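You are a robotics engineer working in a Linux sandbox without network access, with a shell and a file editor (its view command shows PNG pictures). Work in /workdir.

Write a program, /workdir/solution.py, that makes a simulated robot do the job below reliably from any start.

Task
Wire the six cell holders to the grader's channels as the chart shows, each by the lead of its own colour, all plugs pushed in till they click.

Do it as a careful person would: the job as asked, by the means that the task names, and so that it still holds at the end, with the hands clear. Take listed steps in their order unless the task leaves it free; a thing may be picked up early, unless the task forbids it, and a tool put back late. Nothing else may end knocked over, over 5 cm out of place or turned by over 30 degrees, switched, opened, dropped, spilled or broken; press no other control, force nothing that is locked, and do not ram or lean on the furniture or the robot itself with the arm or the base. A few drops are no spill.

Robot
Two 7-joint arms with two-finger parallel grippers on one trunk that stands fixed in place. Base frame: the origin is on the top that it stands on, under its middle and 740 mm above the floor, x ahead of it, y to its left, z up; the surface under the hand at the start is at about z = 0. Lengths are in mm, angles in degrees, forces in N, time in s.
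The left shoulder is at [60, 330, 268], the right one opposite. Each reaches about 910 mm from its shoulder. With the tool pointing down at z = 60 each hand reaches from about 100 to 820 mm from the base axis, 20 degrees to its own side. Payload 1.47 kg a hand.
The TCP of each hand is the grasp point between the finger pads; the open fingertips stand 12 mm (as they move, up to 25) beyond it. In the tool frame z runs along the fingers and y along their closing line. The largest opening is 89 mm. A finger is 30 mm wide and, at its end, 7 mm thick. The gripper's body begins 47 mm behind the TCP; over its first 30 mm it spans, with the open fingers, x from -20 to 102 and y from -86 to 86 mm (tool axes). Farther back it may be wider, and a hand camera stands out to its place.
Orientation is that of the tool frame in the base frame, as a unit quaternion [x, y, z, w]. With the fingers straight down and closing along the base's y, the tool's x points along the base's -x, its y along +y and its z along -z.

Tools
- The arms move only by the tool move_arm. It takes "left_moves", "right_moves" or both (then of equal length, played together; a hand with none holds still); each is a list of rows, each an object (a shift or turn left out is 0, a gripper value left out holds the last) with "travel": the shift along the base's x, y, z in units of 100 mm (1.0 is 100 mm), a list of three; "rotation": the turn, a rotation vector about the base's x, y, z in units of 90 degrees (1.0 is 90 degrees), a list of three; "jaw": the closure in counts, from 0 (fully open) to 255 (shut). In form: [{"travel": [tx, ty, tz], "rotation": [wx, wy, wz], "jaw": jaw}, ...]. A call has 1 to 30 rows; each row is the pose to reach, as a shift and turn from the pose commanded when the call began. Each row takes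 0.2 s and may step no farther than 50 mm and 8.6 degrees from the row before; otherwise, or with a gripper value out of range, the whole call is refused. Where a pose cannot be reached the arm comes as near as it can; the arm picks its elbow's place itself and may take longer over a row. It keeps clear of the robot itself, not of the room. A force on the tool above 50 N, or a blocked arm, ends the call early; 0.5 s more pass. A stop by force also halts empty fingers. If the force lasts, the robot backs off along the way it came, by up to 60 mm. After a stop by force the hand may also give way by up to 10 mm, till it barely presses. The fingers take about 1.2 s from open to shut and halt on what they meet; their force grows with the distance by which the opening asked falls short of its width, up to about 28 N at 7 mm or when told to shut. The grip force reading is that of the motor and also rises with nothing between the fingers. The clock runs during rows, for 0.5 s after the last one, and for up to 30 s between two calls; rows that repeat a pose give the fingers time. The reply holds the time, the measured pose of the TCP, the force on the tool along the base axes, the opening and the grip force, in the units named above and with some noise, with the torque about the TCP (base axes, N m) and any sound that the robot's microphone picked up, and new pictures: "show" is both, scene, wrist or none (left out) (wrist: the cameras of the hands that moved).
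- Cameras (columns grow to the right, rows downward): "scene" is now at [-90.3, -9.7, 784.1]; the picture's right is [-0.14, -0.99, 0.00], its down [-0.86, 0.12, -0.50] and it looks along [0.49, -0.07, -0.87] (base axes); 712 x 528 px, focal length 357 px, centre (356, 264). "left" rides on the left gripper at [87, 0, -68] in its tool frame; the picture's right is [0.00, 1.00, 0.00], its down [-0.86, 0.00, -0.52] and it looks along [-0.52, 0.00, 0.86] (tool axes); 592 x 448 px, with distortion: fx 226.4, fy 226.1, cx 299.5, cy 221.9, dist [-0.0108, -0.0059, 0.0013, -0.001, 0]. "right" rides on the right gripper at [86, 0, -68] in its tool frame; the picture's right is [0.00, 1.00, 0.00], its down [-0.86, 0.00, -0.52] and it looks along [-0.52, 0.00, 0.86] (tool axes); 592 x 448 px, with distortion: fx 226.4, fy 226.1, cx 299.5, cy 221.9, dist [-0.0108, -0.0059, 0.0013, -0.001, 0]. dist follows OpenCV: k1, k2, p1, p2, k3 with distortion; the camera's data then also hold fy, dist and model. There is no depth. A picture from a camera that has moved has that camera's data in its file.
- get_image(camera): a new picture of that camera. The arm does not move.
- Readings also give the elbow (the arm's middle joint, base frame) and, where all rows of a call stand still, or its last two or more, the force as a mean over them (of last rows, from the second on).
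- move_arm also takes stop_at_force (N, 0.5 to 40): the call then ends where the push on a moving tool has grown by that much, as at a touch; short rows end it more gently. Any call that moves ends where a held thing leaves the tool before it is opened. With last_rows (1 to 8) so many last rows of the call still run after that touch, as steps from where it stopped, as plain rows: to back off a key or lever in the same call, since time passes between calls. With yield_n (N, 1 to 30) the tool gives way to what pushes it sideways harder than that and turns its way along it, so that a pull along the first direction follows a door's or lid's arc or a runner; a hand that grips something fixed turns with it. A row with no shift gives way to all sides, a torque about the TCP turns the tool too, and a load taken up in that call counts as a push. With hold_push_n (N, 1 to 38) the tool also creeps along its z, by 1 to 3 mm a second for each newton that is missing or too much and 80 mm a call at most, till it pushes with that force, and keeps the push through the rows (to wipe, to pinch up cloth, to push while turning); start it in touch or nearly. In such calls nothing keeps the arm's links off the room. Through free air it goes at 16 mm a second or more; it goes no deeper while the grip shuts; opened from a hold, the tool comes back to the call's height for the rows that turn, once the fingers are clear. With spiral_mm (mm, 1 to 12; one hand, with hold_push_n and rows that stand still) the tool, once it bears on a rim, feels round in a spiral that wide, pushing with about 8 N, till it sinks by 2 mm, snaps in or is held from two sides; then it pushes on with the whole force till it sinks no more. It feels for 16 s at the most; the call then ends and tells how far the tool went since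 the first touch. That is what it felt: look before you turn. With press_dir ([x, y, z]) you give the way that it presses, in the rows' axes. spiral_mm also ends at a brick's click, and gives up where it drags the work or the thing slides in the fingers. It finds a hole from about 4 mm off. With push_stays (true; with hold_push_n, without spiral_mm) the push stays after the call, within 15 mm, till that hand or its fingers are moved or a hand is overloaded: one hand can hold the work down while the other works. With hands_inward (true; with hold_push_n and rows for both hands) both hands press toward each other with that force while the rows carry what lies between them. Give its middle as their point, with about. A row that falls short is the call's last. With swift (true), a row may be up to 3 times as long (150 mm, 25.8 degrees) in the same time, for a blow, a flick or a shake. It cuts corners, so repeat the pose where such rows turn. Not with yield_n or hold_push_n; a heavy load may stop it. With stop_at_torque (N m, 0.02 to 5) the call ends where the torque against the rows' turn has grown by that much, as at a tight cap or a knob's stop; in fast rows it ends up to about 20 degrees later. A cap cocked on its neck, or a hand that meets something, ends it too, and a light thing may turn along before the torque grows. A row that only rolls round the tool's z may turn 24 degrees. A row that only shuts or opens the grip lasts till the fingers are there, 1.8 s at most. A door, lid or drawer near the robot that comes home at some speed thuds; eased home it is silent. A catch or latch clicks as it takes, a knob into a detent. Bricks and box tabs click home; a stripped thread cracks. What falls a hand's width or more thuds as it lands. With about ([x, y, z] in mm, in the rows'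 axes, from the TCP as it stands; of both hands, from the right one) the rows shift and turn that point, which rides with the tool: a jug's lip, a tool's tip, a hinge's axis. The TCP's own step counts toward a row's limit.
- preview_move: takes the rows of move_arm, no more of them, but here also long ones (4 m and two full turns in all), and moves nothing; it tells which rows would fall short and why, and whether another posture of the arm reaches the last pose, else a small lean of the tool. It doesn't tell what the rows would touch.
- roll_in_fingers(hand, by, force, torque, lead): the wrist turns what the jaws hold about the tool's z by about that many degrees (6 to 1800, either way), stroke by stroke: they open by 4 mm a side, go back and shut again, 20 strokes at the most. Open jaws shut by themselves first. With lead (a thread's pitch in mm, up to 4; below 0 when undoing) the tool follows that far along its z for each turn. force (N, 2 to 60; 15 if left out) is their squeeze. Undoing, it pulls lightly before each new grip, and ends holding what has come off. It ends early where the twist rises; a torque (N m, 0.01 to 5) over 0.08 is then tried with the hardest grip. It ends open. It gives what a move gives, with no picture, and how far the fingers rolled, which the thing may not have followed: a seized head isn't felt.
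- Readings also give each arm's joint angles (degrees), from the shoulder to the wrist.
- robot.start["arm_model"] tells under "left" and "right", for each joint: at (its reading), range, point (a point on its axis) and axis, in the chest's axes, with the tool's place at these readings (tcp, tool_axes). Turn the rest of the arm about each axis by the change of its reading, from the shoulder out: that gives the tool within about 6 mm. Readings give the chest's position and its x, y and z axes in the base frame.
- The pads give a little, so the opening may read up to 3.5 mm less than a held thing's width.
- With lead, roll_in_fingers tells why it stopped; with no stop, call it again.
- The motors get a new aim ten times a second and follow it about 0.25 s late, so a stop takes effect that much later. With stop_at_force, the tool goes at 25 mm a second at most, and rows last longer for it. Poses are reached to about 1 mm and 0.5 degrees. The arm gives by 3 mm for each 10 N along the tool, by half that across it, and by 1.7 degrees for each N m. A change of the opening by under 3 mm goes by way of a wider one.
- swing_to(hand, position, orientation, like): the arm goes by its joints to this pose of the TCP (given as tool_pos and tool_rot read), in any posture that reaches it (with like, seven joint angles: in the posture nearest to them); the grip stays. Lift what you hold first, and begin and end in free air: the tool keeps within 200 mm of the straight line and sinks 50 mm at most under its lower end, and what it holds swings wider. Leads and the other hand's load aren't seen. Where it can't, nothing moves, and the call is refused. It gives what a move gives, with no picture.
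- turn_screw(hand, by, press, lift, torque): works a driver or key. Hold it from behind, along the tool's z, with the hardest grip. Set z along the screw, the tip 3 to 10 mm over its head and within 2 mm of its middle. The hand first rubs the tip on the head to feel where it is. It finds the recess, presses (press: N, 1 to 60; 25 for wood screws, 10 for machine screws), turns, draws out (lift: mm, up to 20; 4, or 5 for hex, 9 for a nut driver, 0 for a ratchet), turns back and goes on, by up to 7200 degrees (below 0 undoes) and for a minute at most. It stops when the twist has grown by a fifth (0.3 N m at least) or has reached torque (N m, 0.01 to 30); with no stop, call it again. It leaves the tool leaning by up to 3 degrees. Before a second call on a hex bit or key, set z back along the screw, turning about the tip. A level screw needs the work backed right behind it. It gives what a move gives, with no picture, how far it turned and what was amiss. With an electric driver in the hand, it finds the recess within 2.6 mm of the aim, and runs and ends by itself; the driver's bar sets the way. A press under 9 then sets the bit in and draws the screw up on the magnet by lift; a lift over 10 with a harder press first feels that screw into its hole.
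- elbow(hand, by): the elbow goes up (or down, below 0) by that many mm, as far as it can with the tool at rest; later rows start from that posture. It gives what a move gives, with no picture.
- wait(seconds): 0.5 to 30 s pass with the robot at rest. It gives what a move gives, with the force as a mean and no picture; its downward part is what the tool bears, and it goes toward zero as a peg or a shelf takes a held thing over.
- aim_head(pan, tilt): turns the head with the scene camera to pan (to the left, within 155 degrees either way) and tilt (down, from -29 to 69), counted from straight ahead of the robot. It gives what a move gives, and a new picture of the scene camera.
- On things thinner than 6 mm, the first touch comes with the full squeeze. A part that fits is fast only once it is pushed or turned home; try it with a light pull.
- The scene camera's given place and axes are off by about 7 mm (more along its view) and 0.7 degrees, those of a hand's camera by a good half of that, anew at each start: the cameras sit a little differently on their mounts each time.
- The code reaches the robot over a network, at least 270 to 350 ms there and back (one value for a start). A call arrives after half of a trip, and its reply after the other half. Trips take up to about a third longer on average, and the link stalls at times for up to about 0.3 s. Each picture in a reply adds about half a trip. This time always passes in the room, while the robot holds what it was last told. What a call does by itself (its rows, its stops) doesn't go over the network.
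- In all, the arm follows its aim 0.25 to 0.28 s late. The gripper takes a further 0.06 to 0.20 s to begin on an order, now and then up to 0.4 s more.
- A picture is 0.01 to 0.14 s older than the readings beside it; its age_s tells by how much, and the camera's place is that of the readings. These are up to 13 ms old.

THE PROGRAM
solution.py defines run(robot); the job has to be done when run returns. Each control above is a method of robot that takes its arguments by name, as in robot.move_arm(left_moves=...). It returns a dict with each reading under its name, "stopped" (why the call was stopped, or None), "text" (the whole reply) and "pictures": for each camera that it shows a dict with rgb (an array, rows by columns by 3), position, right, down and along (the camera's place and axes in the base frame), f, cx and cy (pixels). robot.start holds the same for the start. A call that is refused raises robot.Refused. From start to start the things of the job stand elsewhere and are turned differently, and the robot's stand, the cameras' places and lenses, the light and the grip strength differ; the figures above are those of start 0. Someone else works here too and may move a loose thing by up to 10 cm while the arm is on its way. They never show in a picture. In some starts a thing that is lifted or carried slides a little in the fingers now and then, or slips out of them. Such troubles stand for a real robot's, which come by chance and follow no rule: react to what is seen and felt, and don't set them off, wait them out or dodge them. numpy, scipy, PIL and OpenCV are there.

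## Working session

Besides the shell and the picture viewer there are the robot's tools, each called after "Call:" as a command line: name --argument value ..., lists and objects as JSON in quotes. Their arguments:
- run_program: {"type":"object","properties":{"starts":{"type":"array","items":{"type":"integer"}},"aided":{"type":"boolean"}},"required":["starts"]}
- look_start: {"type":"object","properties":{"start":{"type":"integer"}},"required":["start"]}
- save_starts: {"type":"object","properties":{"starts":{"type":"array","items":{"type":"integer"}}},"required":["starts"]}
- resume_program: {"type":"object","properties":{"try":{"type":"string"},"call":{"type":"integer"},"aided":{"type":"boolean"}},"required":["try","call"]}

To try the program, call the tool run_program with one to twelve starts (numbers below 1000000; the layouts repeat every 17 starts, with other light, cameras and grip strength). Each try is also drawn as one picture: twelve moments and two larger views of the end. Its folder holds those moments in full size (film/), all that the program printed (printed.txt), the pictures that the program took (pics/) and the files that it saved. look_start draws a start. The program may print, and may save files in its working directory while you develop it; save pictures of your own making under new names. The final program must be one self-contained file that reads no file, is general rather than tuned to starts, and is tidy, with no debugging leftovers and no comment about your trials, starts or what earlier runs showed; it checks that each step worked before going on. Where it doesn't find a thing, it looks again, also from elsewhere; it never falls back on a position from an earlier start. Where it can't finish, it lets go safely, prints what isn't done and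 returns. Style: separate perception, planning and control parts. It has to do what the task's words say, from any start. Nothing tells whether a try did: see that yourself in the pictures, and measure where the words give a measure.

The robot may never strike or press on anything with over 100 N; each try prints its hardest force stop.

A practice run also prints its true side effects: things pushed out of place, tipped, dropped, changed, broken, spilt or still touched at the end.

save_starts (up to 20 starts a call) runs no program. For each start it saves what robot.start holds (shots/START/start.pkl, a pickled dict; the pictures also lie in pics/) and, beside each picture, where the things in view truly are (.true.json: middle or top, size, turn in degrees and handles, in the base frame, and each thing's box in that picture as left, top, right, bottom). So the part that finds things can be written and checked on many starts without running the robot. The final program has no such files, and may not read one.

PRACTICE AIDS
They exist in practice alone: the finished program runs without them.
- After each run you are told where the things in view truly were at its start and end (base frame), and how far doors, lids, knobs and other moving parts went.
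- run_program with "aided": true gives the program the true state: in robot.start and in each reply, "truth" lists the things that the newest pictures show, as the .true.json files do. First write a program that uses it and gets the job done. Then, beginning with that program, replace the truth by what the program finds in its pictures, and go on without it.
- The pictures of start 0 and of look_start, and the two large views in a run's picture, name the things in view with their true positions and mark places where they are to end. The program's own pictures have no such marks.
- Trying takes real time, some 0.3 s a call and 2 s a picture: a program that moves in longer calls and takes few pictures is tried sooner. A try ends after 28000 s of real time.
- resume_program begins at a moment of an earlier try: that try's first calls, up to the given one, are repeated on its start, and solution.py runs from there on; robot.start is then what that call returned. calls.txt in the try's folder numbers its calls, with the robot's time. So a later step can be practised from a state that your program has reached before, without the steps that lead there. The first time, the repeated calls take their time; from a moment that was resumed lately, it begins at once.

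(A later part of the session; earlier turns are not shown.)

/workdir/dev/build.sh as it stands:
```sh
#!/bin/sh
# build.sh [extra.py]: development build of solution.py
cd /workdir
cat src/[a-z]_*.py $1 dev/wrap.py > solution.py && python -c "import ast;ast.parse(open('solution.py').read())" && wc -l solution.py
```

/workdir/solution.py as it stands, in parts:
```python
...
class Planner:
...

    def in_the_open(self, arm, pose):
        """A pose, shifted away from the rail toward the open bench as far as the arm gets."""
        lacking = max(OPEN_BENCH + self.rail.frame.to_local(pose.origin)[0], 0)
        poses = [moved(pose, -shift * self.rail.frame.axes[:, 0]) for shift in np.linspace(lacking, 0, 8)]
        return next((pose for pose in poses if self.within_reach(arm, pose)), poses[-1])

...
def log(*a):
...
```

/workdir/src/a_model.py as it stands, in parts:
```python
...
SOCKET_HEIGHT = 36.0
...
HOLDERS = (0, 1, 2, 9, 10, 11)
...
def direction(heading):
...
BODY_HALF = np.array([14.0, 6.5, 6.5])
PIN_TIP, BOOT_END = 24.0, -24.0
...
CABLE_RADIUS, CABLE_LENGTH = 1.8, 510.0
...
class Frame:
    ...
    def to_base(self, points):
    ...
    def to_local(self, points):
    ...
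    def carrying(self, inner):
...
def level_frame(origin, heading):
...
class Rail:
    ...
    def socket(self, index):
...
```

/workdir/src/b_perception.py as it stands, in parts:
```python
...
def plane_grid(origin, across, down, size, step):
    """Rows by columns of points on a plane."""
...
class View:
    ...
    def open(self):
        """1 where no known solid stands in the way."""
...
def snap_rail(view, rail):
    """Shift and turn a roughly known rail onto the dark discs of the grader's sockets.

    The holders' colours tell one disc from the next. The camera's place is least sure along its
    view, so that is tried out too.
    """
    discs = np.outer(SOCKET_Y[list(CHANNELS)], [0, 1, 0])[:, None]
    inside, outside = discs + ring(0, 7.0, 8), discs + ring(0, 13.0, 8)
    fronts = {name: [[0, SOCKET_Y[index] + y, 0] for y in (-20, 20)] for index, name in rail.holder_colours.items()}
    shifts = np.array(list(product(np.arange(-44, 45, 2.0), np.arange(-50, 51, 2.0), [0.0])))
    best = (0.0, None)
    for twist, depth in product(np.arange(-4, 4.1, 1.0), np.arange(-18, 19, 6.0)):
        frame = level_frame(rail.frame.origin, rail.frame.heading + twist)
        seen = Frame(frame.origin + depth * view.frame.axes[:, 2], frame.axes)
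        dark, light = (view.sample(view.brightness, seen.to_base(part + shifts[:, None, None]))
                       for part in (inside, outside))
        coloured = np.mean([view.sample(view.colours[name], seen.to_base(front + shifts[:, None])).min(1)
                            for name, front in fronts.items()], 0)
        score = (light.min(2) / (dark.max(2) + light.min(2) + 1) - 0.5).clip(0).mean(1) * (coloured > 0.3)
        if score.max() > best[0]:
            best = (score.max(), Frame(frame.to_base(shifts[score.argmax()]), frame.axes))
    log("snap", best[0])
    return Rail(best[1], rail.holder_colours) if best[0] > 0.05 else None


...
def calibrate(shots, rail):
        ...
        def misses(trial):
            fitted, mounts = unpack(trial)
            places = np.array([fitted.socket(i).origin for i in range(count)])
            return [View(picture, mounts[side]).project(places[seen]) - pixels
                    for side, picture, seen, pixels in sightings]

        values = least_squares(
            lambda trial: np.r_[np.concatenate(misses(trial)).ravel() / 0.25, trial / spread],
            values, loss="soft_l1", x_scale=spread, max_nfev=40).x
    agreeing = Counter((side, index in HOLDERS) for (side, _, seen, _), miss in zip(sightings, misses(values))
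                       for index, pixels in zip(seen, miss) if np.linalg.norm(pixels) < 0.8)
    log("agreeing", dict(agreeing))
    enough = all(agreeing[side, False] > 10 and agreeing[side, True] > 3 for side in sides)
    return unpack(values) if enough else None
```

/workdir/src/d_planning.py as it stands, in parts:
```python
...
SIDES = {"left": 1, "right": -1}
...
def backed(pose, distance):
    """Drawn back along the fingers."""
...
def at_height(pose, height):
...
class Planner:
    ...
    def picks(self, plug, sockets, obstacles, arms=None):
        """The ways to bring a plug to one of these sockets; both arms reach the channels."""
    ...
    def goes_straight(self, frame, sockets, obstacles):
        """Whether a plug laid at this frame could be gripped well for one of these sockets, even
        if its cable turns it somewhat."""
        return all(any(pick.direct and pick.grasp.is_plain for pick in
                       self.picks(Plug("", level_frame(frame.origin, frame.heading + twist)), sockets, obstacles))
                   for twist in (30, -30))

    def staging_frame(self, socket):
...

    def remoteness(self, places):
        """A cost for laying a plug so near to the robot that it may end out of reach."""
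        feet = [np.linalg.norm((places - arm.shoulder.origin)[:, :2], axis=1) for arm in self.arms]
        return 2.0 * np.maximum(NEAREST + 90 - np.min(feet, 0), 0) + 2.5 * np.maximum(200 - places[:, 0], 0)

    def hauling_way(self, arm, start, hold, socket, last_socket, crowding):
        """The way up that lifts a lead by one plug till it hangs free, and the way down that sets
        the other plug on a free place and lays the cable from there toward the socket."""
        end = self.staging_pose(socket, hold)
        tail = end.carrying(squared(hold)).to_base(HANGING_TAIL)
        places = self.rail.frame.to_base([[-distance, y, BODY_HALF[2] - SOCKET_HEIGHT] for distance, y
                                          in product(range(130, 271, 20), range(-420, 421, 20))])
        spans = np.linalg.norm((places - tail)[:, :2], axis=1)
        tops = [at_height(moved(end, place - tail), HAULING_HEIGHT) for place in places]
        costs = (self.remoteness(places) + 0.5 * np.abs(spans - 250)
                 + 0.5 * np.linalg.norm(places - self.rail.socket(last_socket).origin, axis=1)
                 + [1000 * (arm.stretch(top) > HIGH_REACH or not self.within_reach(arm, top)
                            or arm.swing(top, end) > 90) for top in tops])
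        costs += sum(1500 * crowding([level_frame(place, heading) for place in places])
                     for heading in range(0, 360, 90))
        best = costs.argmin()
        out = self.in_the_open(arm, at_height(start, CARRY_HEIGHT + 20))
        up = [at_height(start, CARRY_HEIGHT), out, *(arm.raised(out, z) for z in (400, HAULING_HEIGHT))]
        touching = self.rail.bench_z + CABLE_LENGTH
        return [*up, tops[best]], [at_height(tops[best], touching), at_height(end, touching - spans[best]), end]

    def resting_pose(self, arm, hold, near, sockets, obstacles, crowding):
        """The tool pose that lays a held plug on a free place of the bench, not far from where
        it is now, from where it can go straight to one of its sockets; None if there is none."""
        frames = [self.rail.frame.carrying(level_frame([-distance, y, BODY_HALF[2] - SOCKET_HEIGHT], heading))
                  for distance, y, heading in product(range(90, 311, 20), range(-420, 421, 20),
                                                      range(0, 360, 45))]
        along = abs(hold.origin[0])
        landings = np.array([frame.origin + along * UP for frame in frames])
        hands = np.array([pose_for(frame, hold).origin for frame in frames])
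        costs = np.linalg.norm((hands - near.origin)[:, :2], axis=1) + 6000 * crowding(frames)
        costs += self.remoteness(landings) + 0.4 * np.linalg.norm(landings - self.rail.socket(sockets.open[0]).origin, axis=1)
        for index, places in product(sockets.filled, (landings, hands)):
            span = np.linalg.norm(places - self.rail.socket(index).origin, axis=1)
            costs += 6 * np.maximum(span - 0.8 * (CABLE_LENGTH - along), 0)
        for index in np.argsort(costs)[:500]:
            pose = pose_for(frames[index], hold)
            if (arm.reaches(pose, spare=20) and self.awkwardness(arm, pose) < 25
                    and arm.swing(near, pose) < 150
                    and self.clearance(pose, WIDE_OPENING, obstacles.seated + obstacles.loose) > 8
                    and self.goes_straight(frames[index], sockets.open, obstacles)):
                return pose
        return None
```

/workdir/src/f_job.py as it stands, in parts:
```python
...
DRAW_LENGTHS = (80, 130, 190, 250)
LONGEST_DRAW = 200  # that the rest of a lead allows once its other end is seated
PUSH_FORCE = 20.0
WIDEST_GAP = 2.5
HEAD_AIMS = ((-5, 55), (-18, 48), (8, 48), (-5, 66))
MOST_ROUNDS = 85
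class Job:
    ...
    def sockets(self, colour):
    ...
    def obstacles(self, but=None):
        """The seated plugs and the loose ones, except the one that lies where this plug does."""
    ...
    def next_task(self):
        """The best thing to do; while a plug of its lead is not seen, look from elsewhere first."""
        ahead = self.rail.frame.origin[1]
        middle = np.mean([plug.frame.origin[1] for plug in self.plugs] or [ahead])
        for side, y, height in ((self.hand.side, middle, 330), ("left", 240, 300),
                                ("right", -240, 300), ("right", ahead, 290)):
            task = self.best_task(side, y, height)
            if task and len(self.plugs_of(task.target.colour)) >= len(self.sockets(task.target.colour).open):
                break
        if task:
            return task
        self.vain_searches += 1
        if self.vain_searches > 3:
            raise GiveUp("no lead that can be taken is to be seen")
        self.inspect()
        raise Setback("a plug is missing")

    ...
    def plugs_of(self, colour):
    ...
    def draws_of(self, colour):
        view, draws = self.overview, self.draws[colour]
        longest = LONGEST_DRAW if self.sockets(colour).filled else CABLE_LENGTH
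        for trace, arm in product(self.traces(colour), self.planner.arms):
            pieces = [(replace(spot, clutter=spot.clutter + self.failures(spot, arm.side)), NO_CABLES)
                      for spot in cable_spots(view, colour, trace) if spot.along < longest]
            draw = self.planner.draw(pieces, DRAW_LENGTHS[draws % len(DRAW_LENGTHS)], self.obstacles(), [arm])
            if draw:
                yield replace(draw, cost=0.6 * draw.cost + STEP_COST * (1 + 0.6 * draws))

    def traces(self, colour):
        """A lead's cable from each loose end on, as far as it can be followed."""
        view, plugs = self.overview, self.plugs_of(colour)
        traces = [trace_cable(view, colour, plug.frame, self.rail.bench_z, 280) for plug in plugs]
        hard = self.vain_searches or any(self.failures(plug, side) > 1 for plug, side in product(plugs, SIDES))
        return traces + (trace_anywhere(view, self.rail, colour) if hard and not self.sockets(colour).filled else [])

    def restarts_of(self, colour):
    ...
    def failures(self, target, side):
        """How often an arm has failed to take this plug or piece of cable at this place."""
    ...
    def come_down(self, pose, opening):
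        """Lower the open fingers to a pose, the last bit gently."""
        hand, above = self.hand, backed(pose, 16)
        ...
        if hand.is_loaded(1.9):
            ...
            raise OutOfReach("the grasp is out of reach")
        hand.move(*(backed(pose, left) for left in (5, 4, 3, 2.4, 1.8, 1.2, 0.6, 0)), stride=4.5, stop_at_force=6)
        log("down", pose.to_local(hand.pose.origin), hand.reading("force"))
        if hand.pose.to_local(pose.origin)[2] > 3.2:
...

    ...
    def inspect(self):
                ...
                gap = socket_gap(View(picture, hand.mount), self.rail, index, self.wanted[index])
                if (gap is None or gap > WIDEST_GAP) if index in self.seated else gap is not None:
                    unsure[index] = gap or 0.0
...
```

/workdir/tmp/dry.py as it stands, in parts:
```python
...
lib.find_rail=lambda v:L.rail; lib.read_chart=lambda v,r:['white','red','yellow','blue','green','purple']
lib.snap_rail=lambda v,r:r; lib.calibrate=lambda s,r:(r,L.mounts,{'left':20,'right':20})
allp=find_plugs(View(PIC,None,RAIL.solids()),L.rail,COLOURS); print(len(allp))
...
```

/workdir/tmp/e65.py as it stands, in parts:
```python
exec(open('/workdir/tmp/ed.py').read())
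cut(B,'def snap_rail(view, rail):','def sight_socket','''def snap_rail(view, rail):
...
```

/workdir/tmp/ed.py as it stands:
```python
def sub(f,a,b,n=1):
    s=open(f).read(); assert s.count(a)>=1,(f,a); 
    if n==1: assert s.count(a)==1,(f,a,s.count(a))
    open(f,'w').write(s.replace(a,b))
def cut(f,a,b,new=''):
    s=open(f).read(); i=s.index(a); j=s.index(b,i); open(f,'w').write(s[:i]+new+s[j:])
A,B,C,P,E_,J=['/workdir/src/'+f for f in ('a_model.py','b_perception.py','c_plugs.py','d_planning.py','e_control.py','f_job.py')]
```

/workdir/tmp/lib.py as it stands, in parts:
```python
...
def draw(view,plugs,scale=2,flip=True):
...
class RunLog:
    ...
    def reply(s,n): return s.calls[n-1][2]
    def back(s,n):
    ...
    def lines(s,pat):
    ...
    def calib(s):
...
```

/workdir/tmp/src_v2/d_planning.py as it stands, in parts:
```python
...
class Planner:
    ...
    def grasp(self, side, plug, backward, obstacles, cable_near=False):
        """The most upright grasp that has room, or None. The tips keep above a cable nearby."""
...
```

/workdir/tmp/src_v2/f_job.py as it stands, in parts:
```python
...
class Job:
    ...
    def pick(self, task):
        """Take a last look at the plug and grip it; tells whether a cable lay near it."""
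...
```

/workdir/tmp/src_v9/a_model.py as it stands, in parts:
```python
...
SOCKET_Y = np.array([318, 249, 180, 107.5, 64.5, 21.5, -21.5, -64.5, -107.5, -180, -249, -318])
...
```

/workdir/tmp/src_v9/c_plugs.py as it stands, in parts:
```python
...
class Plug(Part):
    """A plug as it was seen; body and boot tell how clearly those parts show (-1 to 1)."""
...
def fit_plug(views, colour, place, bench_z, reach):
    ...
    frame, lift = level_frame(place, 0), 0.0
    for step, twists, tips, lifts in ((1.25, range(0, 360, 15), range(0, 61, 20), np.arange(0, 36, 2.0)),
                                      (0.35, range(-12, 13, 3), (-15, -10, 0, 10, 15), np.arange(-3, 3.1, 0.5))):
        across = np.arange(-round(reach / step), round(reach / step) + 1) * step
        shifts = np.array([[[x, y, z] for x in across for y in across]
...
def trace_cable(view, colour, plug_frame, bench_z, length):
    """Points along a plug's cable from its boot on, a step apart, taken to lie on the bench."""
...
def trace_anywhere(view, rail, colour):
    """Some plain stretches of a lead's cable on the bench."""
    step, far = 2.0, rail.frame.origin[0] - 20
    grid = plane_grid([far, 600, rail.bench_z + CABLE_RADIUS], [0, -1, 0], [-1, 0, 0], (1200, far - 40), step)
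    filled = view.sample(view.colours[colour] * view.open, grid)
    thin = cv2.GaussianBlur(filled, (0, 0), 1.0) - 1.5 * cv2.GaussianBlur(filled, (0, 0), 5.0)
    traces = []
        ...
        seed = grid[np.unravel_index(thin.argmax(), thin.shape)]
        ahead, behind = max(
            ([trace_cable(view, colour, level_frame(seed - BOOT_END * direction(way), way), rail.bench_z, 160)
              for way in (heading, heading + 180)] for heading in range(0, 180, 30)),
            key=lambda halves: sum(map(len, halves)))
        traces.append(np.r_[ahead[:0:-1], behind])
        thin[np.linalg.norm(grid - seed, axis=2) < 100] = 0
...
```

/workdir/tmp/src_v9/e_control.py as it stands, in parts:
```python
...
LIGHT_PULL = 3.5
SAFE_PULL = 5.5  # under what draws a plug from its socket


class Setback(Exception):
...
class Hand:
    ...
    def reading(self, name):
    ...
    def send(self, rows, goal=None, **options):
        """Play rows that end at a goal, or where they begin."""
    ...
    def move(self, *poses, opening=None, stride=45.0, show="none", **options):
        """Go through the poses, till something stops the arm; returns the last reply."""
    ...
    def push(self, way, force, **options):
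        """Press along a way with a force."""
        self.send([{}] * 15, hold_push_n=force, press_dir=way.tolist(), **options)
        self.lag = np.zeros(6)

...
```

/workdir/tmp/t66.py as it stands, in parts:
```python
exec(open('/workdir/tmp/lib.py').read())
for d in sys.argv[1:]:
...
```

```bash
cd /workdir; rm -rf tmp/src_v10a; cp -r src tmp/src_v10a; cat > tmp/e1.py <<'E'
exec(open('/workdir/tmp/ed.py').read())
sub(E_,'''        """Press along a way with a force."""
        self.send([{}] * 15, hold_push_n=force, press_dir=way.tolist(), **options)
''','''        """Press along a way with a force, then take back what the arm has given under it."""
        self.send([{}] * 15, hold_push_n=force, press_dir=way.tolist(), **options)
        given = -ARM_GIVE * np.dot(self.reading("force"), way)
        if given > 1.5:
            self.send([{"travel": (-given * way / 100).tolist()}])
''')
sub(E_,'''SAFE_PULL = 5.5  # under what draws a plug from its socket
''','''SAFE_PULL = 5.5  # under what draws a plug from its socket
ARM_GIVE = 0.4  # at the fingertips, for each newton across them
''')
sub(J,'''WIDEST_GAP = 2.5
''','''SNUG_GAP, WIDEST_GAP = 1.2, 2.5  # of a seated plug: left as it is, and at most still on its catch
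''')
sub(J,'''(gap is None or gap > WIDEST_GAP) if index''','''(gap is None or gap > SNUG_GAP) if index''')
E
python tmp/e1.py; cat tmp/lib.py | head -70; cat tmp/rounds.py
```

```text
import json,glob,pickle,time,sys,os
exec(''.join(open(f).read() for f in sorted(glob.glob('/workdir/src/[a-z]_*.py'))))
np.set_printoptions(precision=1,suppress=True,linewidth=200)
def loadpic(f):
    d=json.load(open(f+'.json')); d['rgb']=cv2.imread(f+'.png')[...,::-1].copy(); return d
def draw(view,plugs,scale=2,flip=True):
    im=cv2.resize(view.rgb,None,fx=scale,fy=scale,interpolation=cv2.INTER_CUBIC)
    op=cv2.resize(view.open,None,fx=scale,fy=scale,interpolation=cv2.INTER_NEAREST)
    im=(im*(0.6+0.4*op[...,None])).astype(np.uint8)
    for p in plugs:
        for part in (PLUG_BODY,PLUG_BOOT):
            px=(view.project(p.frame.to_base(part))+.5)*scale-.5
            cv2.polylines(im,[cv2.convexHull((px*16).astype(np.int32))],True,(0,255,255),1,cv2.LINE_AA,4)
    if flip: im=im[::-1,::-1].copy()
    for p in plugs:
        px=(view.project(p.frame.origin)+.5)*scale
        if flip: px=np.array(im.shape[1::-1])-px
        cv2.putText(im,'%.2f %.2f'%(p.body,p.boot),(int(px[0])+15,int(px[1])-12),0,0.45,(0,0,0),1,cv2.LINE_AA)
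    return im
def tile(ims,cols,f):
    ims=list(ims)
    while len(ims)%cols: ims.append(np.zeros_like(ims[0]))
    cv2.imwrite(f,np.vstack([np.hstack(ims[i:i+cols]) for i in range(0,len(ims),cols)])[...,::-1])
class RunLog:
    def __init__(s,d):
        s.d=d if d.startswith('runs') else glob.glob('/workdir/runs/%s*'%d)[0]
        s.start,s.calls=pickle.load(open(s.d+'/log.pkl','rb'))
        s.text=open(s.d+('/log.txt' if os.path.exists(s.d+'/log.txt') else '/printed.txt')).read()
        s.files=sorted(glob.glob(s.d+'/pics/*.png'))
        fs=sorted((f for f in s.files if not os.path.basename(f).startswith('000')),key=lambda f:int(os.path.basename(f).split('_')[0]))
        s.pics=dict(zip([i+1 for i,c in enumerate(s.calls) if c[2].get('pictures')],[f[:-4] for f in fs]))
    def reply(s,n): return s.calls[n-1][2]
    def back(s,n):
        while not s.reply(n).get('pictures'): n-=1
        return n
    def pic(s,n):
        r=s.reply(s.back(n)); side,p=next(iter(r['pictures'].items()))
        return side,loadpic(s.pics[s.back(n)])
    def pose(s,n,side):
        r=s.reply(n); return Frame(np.array(r[side+'_tool_pos'],float),Rotation.from_quat(r[side+'_tool_rot']).as_matrix())
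    def lines(s,pat):
        import re
        return [(int(m.group(1)),m.group(2)) for m in re.finditer(r'^\[(\d+)\] (.*)$',s.text,re.M) if re.match(pat,m.group(2))]
    def calib(s):
        f=s.d+'/calib.pkl'
        if not os.path.exists(f):
            n=s.lines('calibrated')[0][0]; shots=[]
            for i in range(1,n+1):
                if s.reply(i)['pictures']:
                    side,p=s.pic(i)
                    if side=='scene': rail=find_rail(View(p)); continue
                    shots.append((side,p,[s.pose(i,side).to_base(q) for q in hand_parts(s.reply(i)[side+'_width'])]))
            rail=snap_rail(View(shots[0][1]),rail); rail,m=calibrate(shots,rail)
            pickle.dump((rail.frame.origin,rail.frame.heading,rail.holder_colours,rail.offsets,m),open(f,'wb'))
        o,h,c,off,s.mounts=pickle.load(open(f,'rb')); s.rail=Rail(level_frame(o,h),c,off)
    def view(s,n,solids=True):
        n=s.back(n); side,p=s.pic(n); pose=s.pose(n,side)
        return side,View(p,s.mounts[side],(s.rail.solids()+[pose.to_base(q) for q in hand_parts(s.reply(n)[side+'_width'])]) if solids else ())
def log(*a):
    if os.environ.get('V'): print(*a)
# one line per round
import re,sys,glob
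def rounds(d):
    out=[];cur=None
    for l in open(d+'/log.txt'):
        m=re.match(r'\[(\d+)\] (.*)',l)
        if not m: continue
        n,t=m.group(1),re.sub(r' +',' ',m.group(2).replace('np.float64','')).replace('[ ','[')
        r=lambda x:'%d'%round(float(x))
        if t.startswith('task'):
            m=re.match(r'task (\w+) (\w+) \[(\S+) (\S+) .*?\] (\S+) (\w+) \[.*?\] (\S+) (\S+)',t)
            cur=['%s %s %s(%s,%s,%s) %s>%s'%(n,m[1][0],m[2][:3],r(m[3]),r(m[4]),r(m[5]),m[6][0],r(m[7]))]; out.append(cur)
        elif cur is None: continue
        elif t.startswith('close look'):
            m=re.match(r'close look \[\S+ \S+ (\S+) ?\] \S+ dip (\S+) (\S+) (\S+)',t); cur.append('@%s'%n+(' dip%s'%r(m[2]) if abs(float(m[2]))>1 else '')+(' z%s'%r(m[1]) if float(m[1])>9 else '')+(' b%s/%s'%(m[3],m[4]) if float(m[3])<.8 else ''))
        elif t.startswith('grasp'):
            m=re.match(r'grasp \[\S+ \S+ (\S+) ?\] opening (\S+) z \S+ sweep (\S+) hindrance (\S+) direct (\S+)',t)
            cur.append(' '.join(x for x in ['roll%s'%r(m[1]) if abs(float(m[1]))>1 else '','sw%s'%r(m[3]) if abs(float(m[3]))>1 else '','h%s'%r(m[4]) if float(m[4])>.5 else '','' if m[5]=='True' else 'INDIRECT'] if x))
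        elif t.startswith(('slid','down')):
            v=[float(x) for x in re.findall(r'-?[\d.]+',t)[:3]]
            if t[0]=='s' or max(map(abs,v))>1.6: cur.append('%s[%s]'%(t[:4],','.join(map(r,v))))
        elif t.startswith('swing'): cur.append('swing')
        elif t.startswith('gripped'): cur.append('g'+t.split()[1])
        elif t.startswith('held'):
            m=re.match(r'held (\S+) (\(.*?\)|None)',t); cur.append(m[2].replace(' ',''))
        elif t.startswith('pushed'): cur.append('OK' if 'snap' in t else 'NOCLICK'+t[6:t.index(']')+1])
        elif t.startswith('SETBACK'): cur.append('!!'+t[8:])
        elif t.startswith('cable gripped'): cur.append('g'+t.split()[2])
        elif t.startswith('cable'): cur.append('@%s '%n+('None' if 'None' in t else 'h'+r(t.rstrip(')').split(',')[-1])))
        elif t.startswith('pull'): cur.append('pull'+r(sum(float(x)**2 for x in re.findall(r'-?[\d.]+',t))**.5))
        elif t.startswith('HEARD'): cur.append('<%s>'%t[6:30])
        elif t.startswith('STOPPED'): cur.append('*' if 'changed' in t else '<<%s>>'%t[8:90])
        elif t.startswith('gap'):
            p=t.split()
            if abs(float(p[2]))>1.6 or min(map(float,p[4:6]))<.6: cur.append('gap%s:%s/%s/%s'%(p[1],p[2],p[4],p[5]))
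        elif t.startswith(('lay aside','sits','pressed','END','tuck','shift','note','haul','shed')): cur.append(t[:50])
    return [' '.join(x for x in c if x) for c in out]
if __name__=='__main__':
  for a in sys.argv[1:]:
    for d in sorted(glob.glob('/workdir/runs/%s*'%a) if '_' not in a else ['/workdir/runs/'+a],key=lambda d:int(d.split('start')[1])):
        print('==',d[14:])
        for l in rounds(d):
            if '-a' in sys.argv or not re.fullmatch(r'\d+ P \S+ \S+ @\d+( roll-?\d+)?( \*)? g1[234]\.\d \(-?[0-3]\.\d+,-?\d\.0\) OK',l): print(' ',l)
```

```bash
cd /workdir; cat > tmp/t67.py <<'E'
exec(open('/workdir/tmp/lib.py').read())
import re
rows=[]
for d in sorted(glob.glob('runs/02[345]*')):
    try:
        L=RunLog(d); L.calib()
    except Exception as e: print(d,e); continue
    for n,t in L.lines('gap'):
        p=t.split(); i=int(p[1]); g=float(p[2])
        if min(float(p[4]),float(p[5]))<=.5: rows.append((d[5:],n,i,None,None)); continue
        tr=None
        for tt in L.reply(L.back(n)).get('truth',[]):
            if tt['name'].endswith('plug'):
                q=L.rail.frame.to_local(tt['centre'])
                if q[0]>-30 and abs(q[2])<4 and abs(q[1]-SOCKET_Y[i])<4: tr=-14.3-q[0]
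        rows.append((d[5:],n,i,g,tr))
g=np.array([r[3] for r in rows if r[3] is not None]); print(len(rows),len(g),Counter(g.tolist()).most_common())
for r in rows:
    if r[3] is not None and (r[3]>=1.0 or (r[4] is not None and r[4]>1.0)): print(r[:4],None if r[4] is None else round(r[4],1))
E
time python tmp/t67.py
```

```text
408 394 [(-0.25, 49), (-0.5, 48), (0.0, 46), (0.5, 46), (-0.75, 40), (0.25, 35), (0.75, 34), (-1.0, 29), (-1.25, 21), (-1.5, 15), (1.0, 12), (-1.75, 7), (1.25, 6), (1.5, 4), (1.75, 2)]
('023_start0', 305, 1, 0.0) 1.0
('023_start0', 305, 3, 0.25) 1.0
('023_start0', 310, 9, -0.5) 1.1
('023_start0', 310, 10, -0.75) 1.1
('023_start14', 333, 1, 1.5) 1.5
('023_start14', 333, 3, 1.0) 0.6
('023_start14', 335, 4, 1.0) 0.6
('023_start14', 335, 5, 1.25) 0.7
('023_start14', 335, 6, 1.0) 0.7
('023_start14', 335, 7, 1.25) 0.7
('023_start16', 306, 3, 1.25) 1.2
('023_start2', 578, 5, 0.5) 1.2
('023_start4', 465, 1, 0.75) 1.2
('023_start4', 465, 2, 0.5) 1.1
('023_start4', 465, 3, 1.75) 1.1
('023_start4', 467, 4, 1.0) 1.1
('023_start4', 467, 5, 1.0) 1.0
('023_start4', 467, 7, 1.75) 2.0
('023_start6', 538, 0, 1.5) 1.5
('023_start6', 538, 1, 1.0) 0.4
('023_start6', 538, 2, 0.75) 1.3
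('023_start6', 538, 3, 1.25) 0.1
('023_start6', 540, 4, 1.0) 1.1
('023_start6', 540, 7, 1.0) 0.8
('023_start7', 387, 10, -1.25) 1.0
('023_start9', 408, 3, 1.25) 1.2
('024_start44', 251, 2, -0.25) 1.0
('024_start44', 251, 3, -0.5) 1.0
('024_start44', 253, 4, 0.0) 1.1
('024_start44', 253, 5, -0.5) 1.1
('024_start44', 253, 6, -0.25) 1.1
('024_start44', 257, 10, -1.0) 1.2
('024_start49', 312, 1, 0.0) 1.1
('024_start49', 312, 2, 0.75) 1.1
('024_start49', 312, 3, 0.75) 1.1
('024_start49', 314, 4, 1.0) 1.1
('024_start49', 314, 6, 0.75) 1.2
('024_start49', 317, 9, 0.0) 1.2
('025_start52', 317, 2, 1.5) 2.1
('025_start52', 317, 3, 1.0) 1.1
('025_start52', 319, 4, 0.75) 1.1
('025_start52', 319, 5, 0.75) 1.1
('025_start52', 319, 6, 0.5) 1.1
('025_start52', 323, 9, 0.0) 1.1
('025_start52', 323, 10, 0.25) 1.1
('025_start57', 283, 1, 0.0) 1.1
('025_start60', 404, 3, 1.0) 1.0
('025_start60', 406, 4, 0.75) 1.0
('025_start60', 406, 5, 0.75) 1.1
('025_start60', 406, 6, 0.75) 1.1
('025_start60', 406, 7, 1.0) 1.1
('025_start60', 409, 10, -1.0) 1.3
('025_start65', 415, 1, 0.0) 1.1
('025_start65', 420, 8, 1.25) None
('025_start66', 391, 0, 0.25) 1.0
('025_start66', 391, 1, 0.5) 1.0
('025_start66', 391, 2, 0.5) 1.0
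('025_start72', 686, 11, 1.5) None
real	2m12.902s
user	2m40.468s
sys	0m9.551s
```

```bash
cd /workdir; cat > dev/final.py <<'E'
"""Build the final solution.py from src/ without the development lines."""
import ast, glob, re, sys
text = ''.join(open(f).read() for f in sorted(glob.glob('/workdir/src/[a-z]_*.py')))
lines = [l for l in text.split('\n') if not re.match(r'\s*(log|dev_look)\(', l)]
text = '\n'.join(lines)
tree = ast.parse(text)
for node in ast.walk(tree):
    if isinstance(node, ast.ExceptHandler) and node.name and not any(
            isinstance(n, ast.Name) and n.id == node.name for b in node.body for n in ast.walk(b)):
        lines[node.lineno - 1] = lines[node.lineno - 1].replace(' as ' + node.name, '')
text = re.sub(r'\n{4,}', '\n\n\n', '\n'.join(lines)).rstrip('\n') + '\n'
tree = ast.parse(text)
assert 'log(' not in text and 'dev_' not in text and 'truth' not in text and 'open(' not in text.replace('in_the_open(', '')
names = [n.id for n in ast.walk(tree) if isinstance(n, ast.Name) and isinstance(n.ctx, ast.Load)]
names += [n.attr for n in ast.walk(tree) if isinstance(n, ast.Attribute)]
for node in ast.walk(tree):
    if isinstance(node, (ast.FunctionDef, ast.ClassDef)) and node.name not in names and node.name not in ('run', '__init__'):
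        print('unused', node.name)
    if isinstance(node, (ast.Import, ast.ImportFrom)):
        for a in node.names:
            if (a.asname or a.name) not in names: print('unused import', a.name)
    if isinstance(node, ast.FunctionDef):
        loads = {n.id for n in ast.walk(node) if isinstance(n, ast.Name) and isinstance(n.ctx, ast.Load)}
        for n in ast.walk(node):
            if isinstance(n, ast.Name) and isinstance(n.ctx, ast.Store) and n.id not in loads and n.id != '_': print('unused local', node.name, n.id)
        for a in node.args.args:
            if a.arg not in loads and a.arg != 'self': print('unused arg', node.name, a.arg)
for node in tree.body:
    if isinstance(node, ast.Assign):
        for n in ast.walk(node):
            if isinstance(n, ast.Name) and isinstance(n.ctx, ast.Store) and n.id not in names: print('unused const', n.id)
for i, l in enumerate(text.split('\n'), 1):
    if len(l) > 108: print('long', i, len(l), l.strip()[:70])
open(sys.argv[1], 'w').write(text); print(text.count('\n'), 'lines')
E
python dev/final.py tmp/final_test.py; python -m pyflakes --version; python --version
```

```text
Python 3.13.15Traceback (most recent call last):
  File "/workdir/dev/final.py", line 13, in <module>
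    assert 'log(' not in text and 'dev_' not in text and 'truth' not in text and 'open(' not in text.replace('in_the_open(', '')
           ^^^^^^^^^^^^^^^^^^^^^^^^^^^^^^^^^^^^^^^^^^^^^^^^^^^^^^^^^^^^^^^^^^^^^^^^^^^^^^^^^^^^^^^^^^^^^^^^^^^^^^^^^^^^^^^^^^^^^
AssertionError
python3.13: No module named pyflakes
```

```bash
cd /workdir; sed -i "s/ and 'open(' not in text.replace('in_the_open(', '')/ and not re.search(r'(?<![\\\\w.])(?<!def )open\\\\(', text)/" dev/final.py; grep -n assert dev/final.py; python dev/final.py tmp/final_test.py
```

```text
13:assert 'log(' not in text and 'dev_' not in text and 'truth' not in text and not re.search(r'(?<![\w.])(?<!def )open\(', text)
long 396 116 fronts = {name: [[0, SOCKET_Y[index] + y, 0] for y in (-20, 20)] for i
long 475 110 agreeing = Counter((side, index in HOLDERS) for (side, _, seen, _), mi
long 576 113 (0.35, range(-12, 13, 3), (-15, -10, 0, 10, 15), np.arange(-3, 3.1, 0.
long 728 110 grid = plane_grid([far, 600, rail.bench_z + CABLE_RADIUS], [0, -1, 0],
long 735 110 ([trace_cable(view, colour, level_frame(seed - BOOT_END * direction(wa
long 1206 114 self.picks(Plug("", level_frame(frame.origin, frame.heading + twist)),
long 1312 112 return [*up, tops[best]], [at_height(tops[best], touching), at_height(
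long 1317 110 frames = [self.rail.frame.carrying(level_frame([-distance, y, BODY_HAL
long 1324 126 costs += self.remoteness(landings) + 0.4 * np.linalg.norm(landings - s
long 1729 109 if task and len(self.plugs_of(task.target.colour)) >= len(self.sockets
long 1786 110 draw = self.planner.draw(pieces, DRAW_LENGTHS[draws % len(DRAW_LENGTHS
long 1794 111 hard = self.vain_searches or any(self.failures(plug, side) > 1 for plu
long 1795 117 return traces + (trace_anywhere(view, self.rail, colour) if hard and n
long 1862 114 hand.move(*(backed(pose, left) for left in (5, 4, 3, 2.4, 1.8, 1.2, 0.
2084 lines
```

```bash
cd /workdir; cat > tmp/e2.py <<'E'
exec(open('/workdir/tmp/ed.py').read())
sub(B,'''    fronts = {name: [[0, SOCKET_Y[index] + y, 0] for y in (-20, 20)] for index, name in rail.holder_colours.items()}
''','''    fronts = {name: [[0, SOCKET_Y[index] + y, 0] for y in (-20, 20)]
              for index, name in rail.holder_colours.items()}
''')
sub(B,'''    agreeing = Counter((side, index in HOLDERS) for (side, _, seen, _), miss in zip(sightings, misses(values))
''','''    agreeing = Counter((side, index in HOLDERS)
                       for (side, _, seen, _), miss in zip(sightings, misses(values))
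''')
sub(C,'''    for step, twists, tips, lifts in ((1.25, range(0, 360, 15), range(0, 61, 20), np.arange(0, 36, 2.0)),
                                      (0.35, range(-12, 13, 3), (-15, -10, 0, 10, 15), np.arange(-3, 3.1, 0.5))):
''','''    coarse = (1.25, range(0, 360, 15), range(0, 61, 20), np.arange(0, 36, 2.0))
    fine = (0.35, range(-12, 13, 3), (-15, -10, 0, 10, 15), np.arange(-3, 3.1, 0.5))
    for step, twists, tips, lifts in (coarse, fine):
''')
sub(C,'''    grid = plane_grid([far, 600, rail.bench_z + CABLE_RADIUS], [0, -1, 0], [-1, 0, 0], (1200, far - 40), step)
''','''    grid = plane_grid([far, 600, rail.bench_z + CABLE_RADIUS], [0, -1, 0], [-1, 0, 0],
                      (1200, far - 40), step)
''')
sub(C,'''        ahead, behind = max(
            ([trace_cable(view, colour, level_frame(seed - BOOT_END * direction(way), way), rail.bench_z, 160)
              for way in (heading, heading + 180)] for heading in range(0, 180, 30)),
            key=lambda halves: sum(map(len, halves)))
''','''        starts = [level_frame(seed - BOOT_END * direction(way), way) for way in range(0, 360, 30)]
        halves = [trace_cable(view, colour, start, rail.bench_z, 160) for start in starts]
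        ahead, behind = max(zip(halves[:6], halves[6:]), key=lambda pair: sum(map(len, pair)))
''')
sub(P,'''        return all(any(pick.direct and pick.grasp.is_plain for pick in
                       self.picks(Plug("", level_frame(frame.origin, frame.heading + twist)), sockets, obstacles))
                   for twist in (30, -30))
''','''        plugs = [Plug("", level_frame(frame.origin, frame.heading + twist)) for twist in (30, -30)]
        return all(any(pick.direct and pick.grasp.is_plain for pick in self.picks(plug, sockets, obstacles))
                   for plug in plugs)
''')
sub(P,'''        return [*up, tops[best]], [at_height(tops[best], touching), at_height(end, touching - spans[best]), end]
''','''        down = [at_height(tops[best], touching), at_height(end, touching - spans[best]), end]
        return [*up, tops[best]], down
''')
sub(P,'''        frames = [self.rail.frame.carrying(level_frame([-distance, y, BODY_HALF[2] - SOCKET_HEIGHT], heading))
                  for distance, y, heading in product(range(90, 311, 20), range(-420, 421, 20),
                                                      range(0, 360, 45))]
''','''        frames = [level_frame(place, self.rail.frame.heading + twist)
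                  for place, twist in product(self.bench_places(90, 310), range(0, 360, 45))]
''')
sub(P,'''        places = self.rail.frame.to_base([[-distance, y, BODY_HALF[2] - SOCKET_HEIGHT] for distance, y
                                          in product(range(130, 271, 20), range(-420, 421, 20))])
''','''        places = self.bench_places(130, 270)
''')
sub(P,'''    def remoteness(self, places):
''','''    def bench_places(self, nearest, farthest):
        """Where the middle of a plug may be laid, between these distances from the sockets."""
        return self.rail.frame.to_base([[-distance, y, BODY_HALF[2] - SOCKET_HEIGHT] for distance, y
                                        in product(range(nearest, farthest + 1, 20), range(-420, 421, 20))])

    def remoteness(self, places):
''')
sub(P,'''        costs += self.remoteness(landings) + 0.4 * np.linalg.norm(landings - self.rail.socket(sockets.open[0]).origin, axis=1)
''','''        costs += self.remoteness(landings)
        costs += 0.4 * np.linalg.norm(landings - self.rail.socket(sockets.open[0]).origin, axis=1)
''')
sub(J,'''            if task and len(self.plugs_of(task.target.colour)) >= len(self.sockets(task.target.colour).open):
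                break
''','''            colour = task and task.target.colour
            if task and len(self.plugs_of(colour)) >= len(self.sockets(colour).open):
                break
''')
sub(J,'''        longest = LONGEST_DRAW if self.sockets(colour).filled else CABLE_LENGTH
''','''        along = DRAW_LENGTHS[draws % len(DRAW_LENGTHS)]
        longest = LONGEST_DRAW if self.sockets(colour).filled else CABLE_LENGTH
''')
sub(J,'''self.planner.draw(pieces, DRAW_LENGTHS[draws % len(DRAW_LENGTHS)], self.obstacles(), [arm])''','''self.planner.draw(pieces, along, self.obstacles(), [arm])''')
sub(J,'''        hard = self.vain_searches or any(self.failures(plug, side) > 1 for plug, side in product(plugs, SIDES))
        return traces + (trace_anywhere(view, self.rail, colour) if hard and not self.sockets(colour).filled else [])
''','''        stubborn = any(self.failures(plug, side) > 1 for plug, side in product(plugs, SIDES))
        if (stubborn or self.vain_searches) and not self.sockets(colour).filled:
            traces += trace_anywhere(view, self.rail, colour)
        return traces
''')
sub(J,'''        hand.move(*(backed(pose, left) for left in (5, 4, 3, 2.4, 1.8, 1.2, 0.6, 0)), stride=4.5, stop_at_force=6)
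''','''        last_bit = [backed(pose, left) for left in (5, 4, 3, 2.4, 1.8, 1.2, 0.6, 0)]
        hand.move(*last_bit, stride=4.5, stop_at_force=6)
''')
sub(J,'''        """A lead's cable from each loose end on, as far as it can be followed."""
''','''        """A lead's cable from each loose end on; if its ends are hard to get, any stretch of it."""
''')
E
python tmp/e2.py; python dev/final.py tmp/final_test.py
sed -i "s/lib.calibrate=lambda s,r:(r,L.mounts,{'left':20,'right':20})/lib.calibrate=lambda s,r:(r,L.mounts)/" tmp/dry.py; time python tmp/dry.py 2 2>&1 | tail -30
```

```text
2097 lines
12
All six leads are plugged in as the chart shows.
444 calls
haul
haul
drew
drew
haul
drew
haul
haul
haul
haul
All six leads are plugged in as the chart shows.
714 calls
real	2m33.906s
user	2m28.754s
sys	0m4.548s
```

```bash
cd /workdir; rm -rf tmp/src_v10; cp -r src tmp/src_v10; echo "DEV_ROUNDS = 50" > dev/x.py; dev/build.sh dev/x.py
```

```text
2167 solution.py
```

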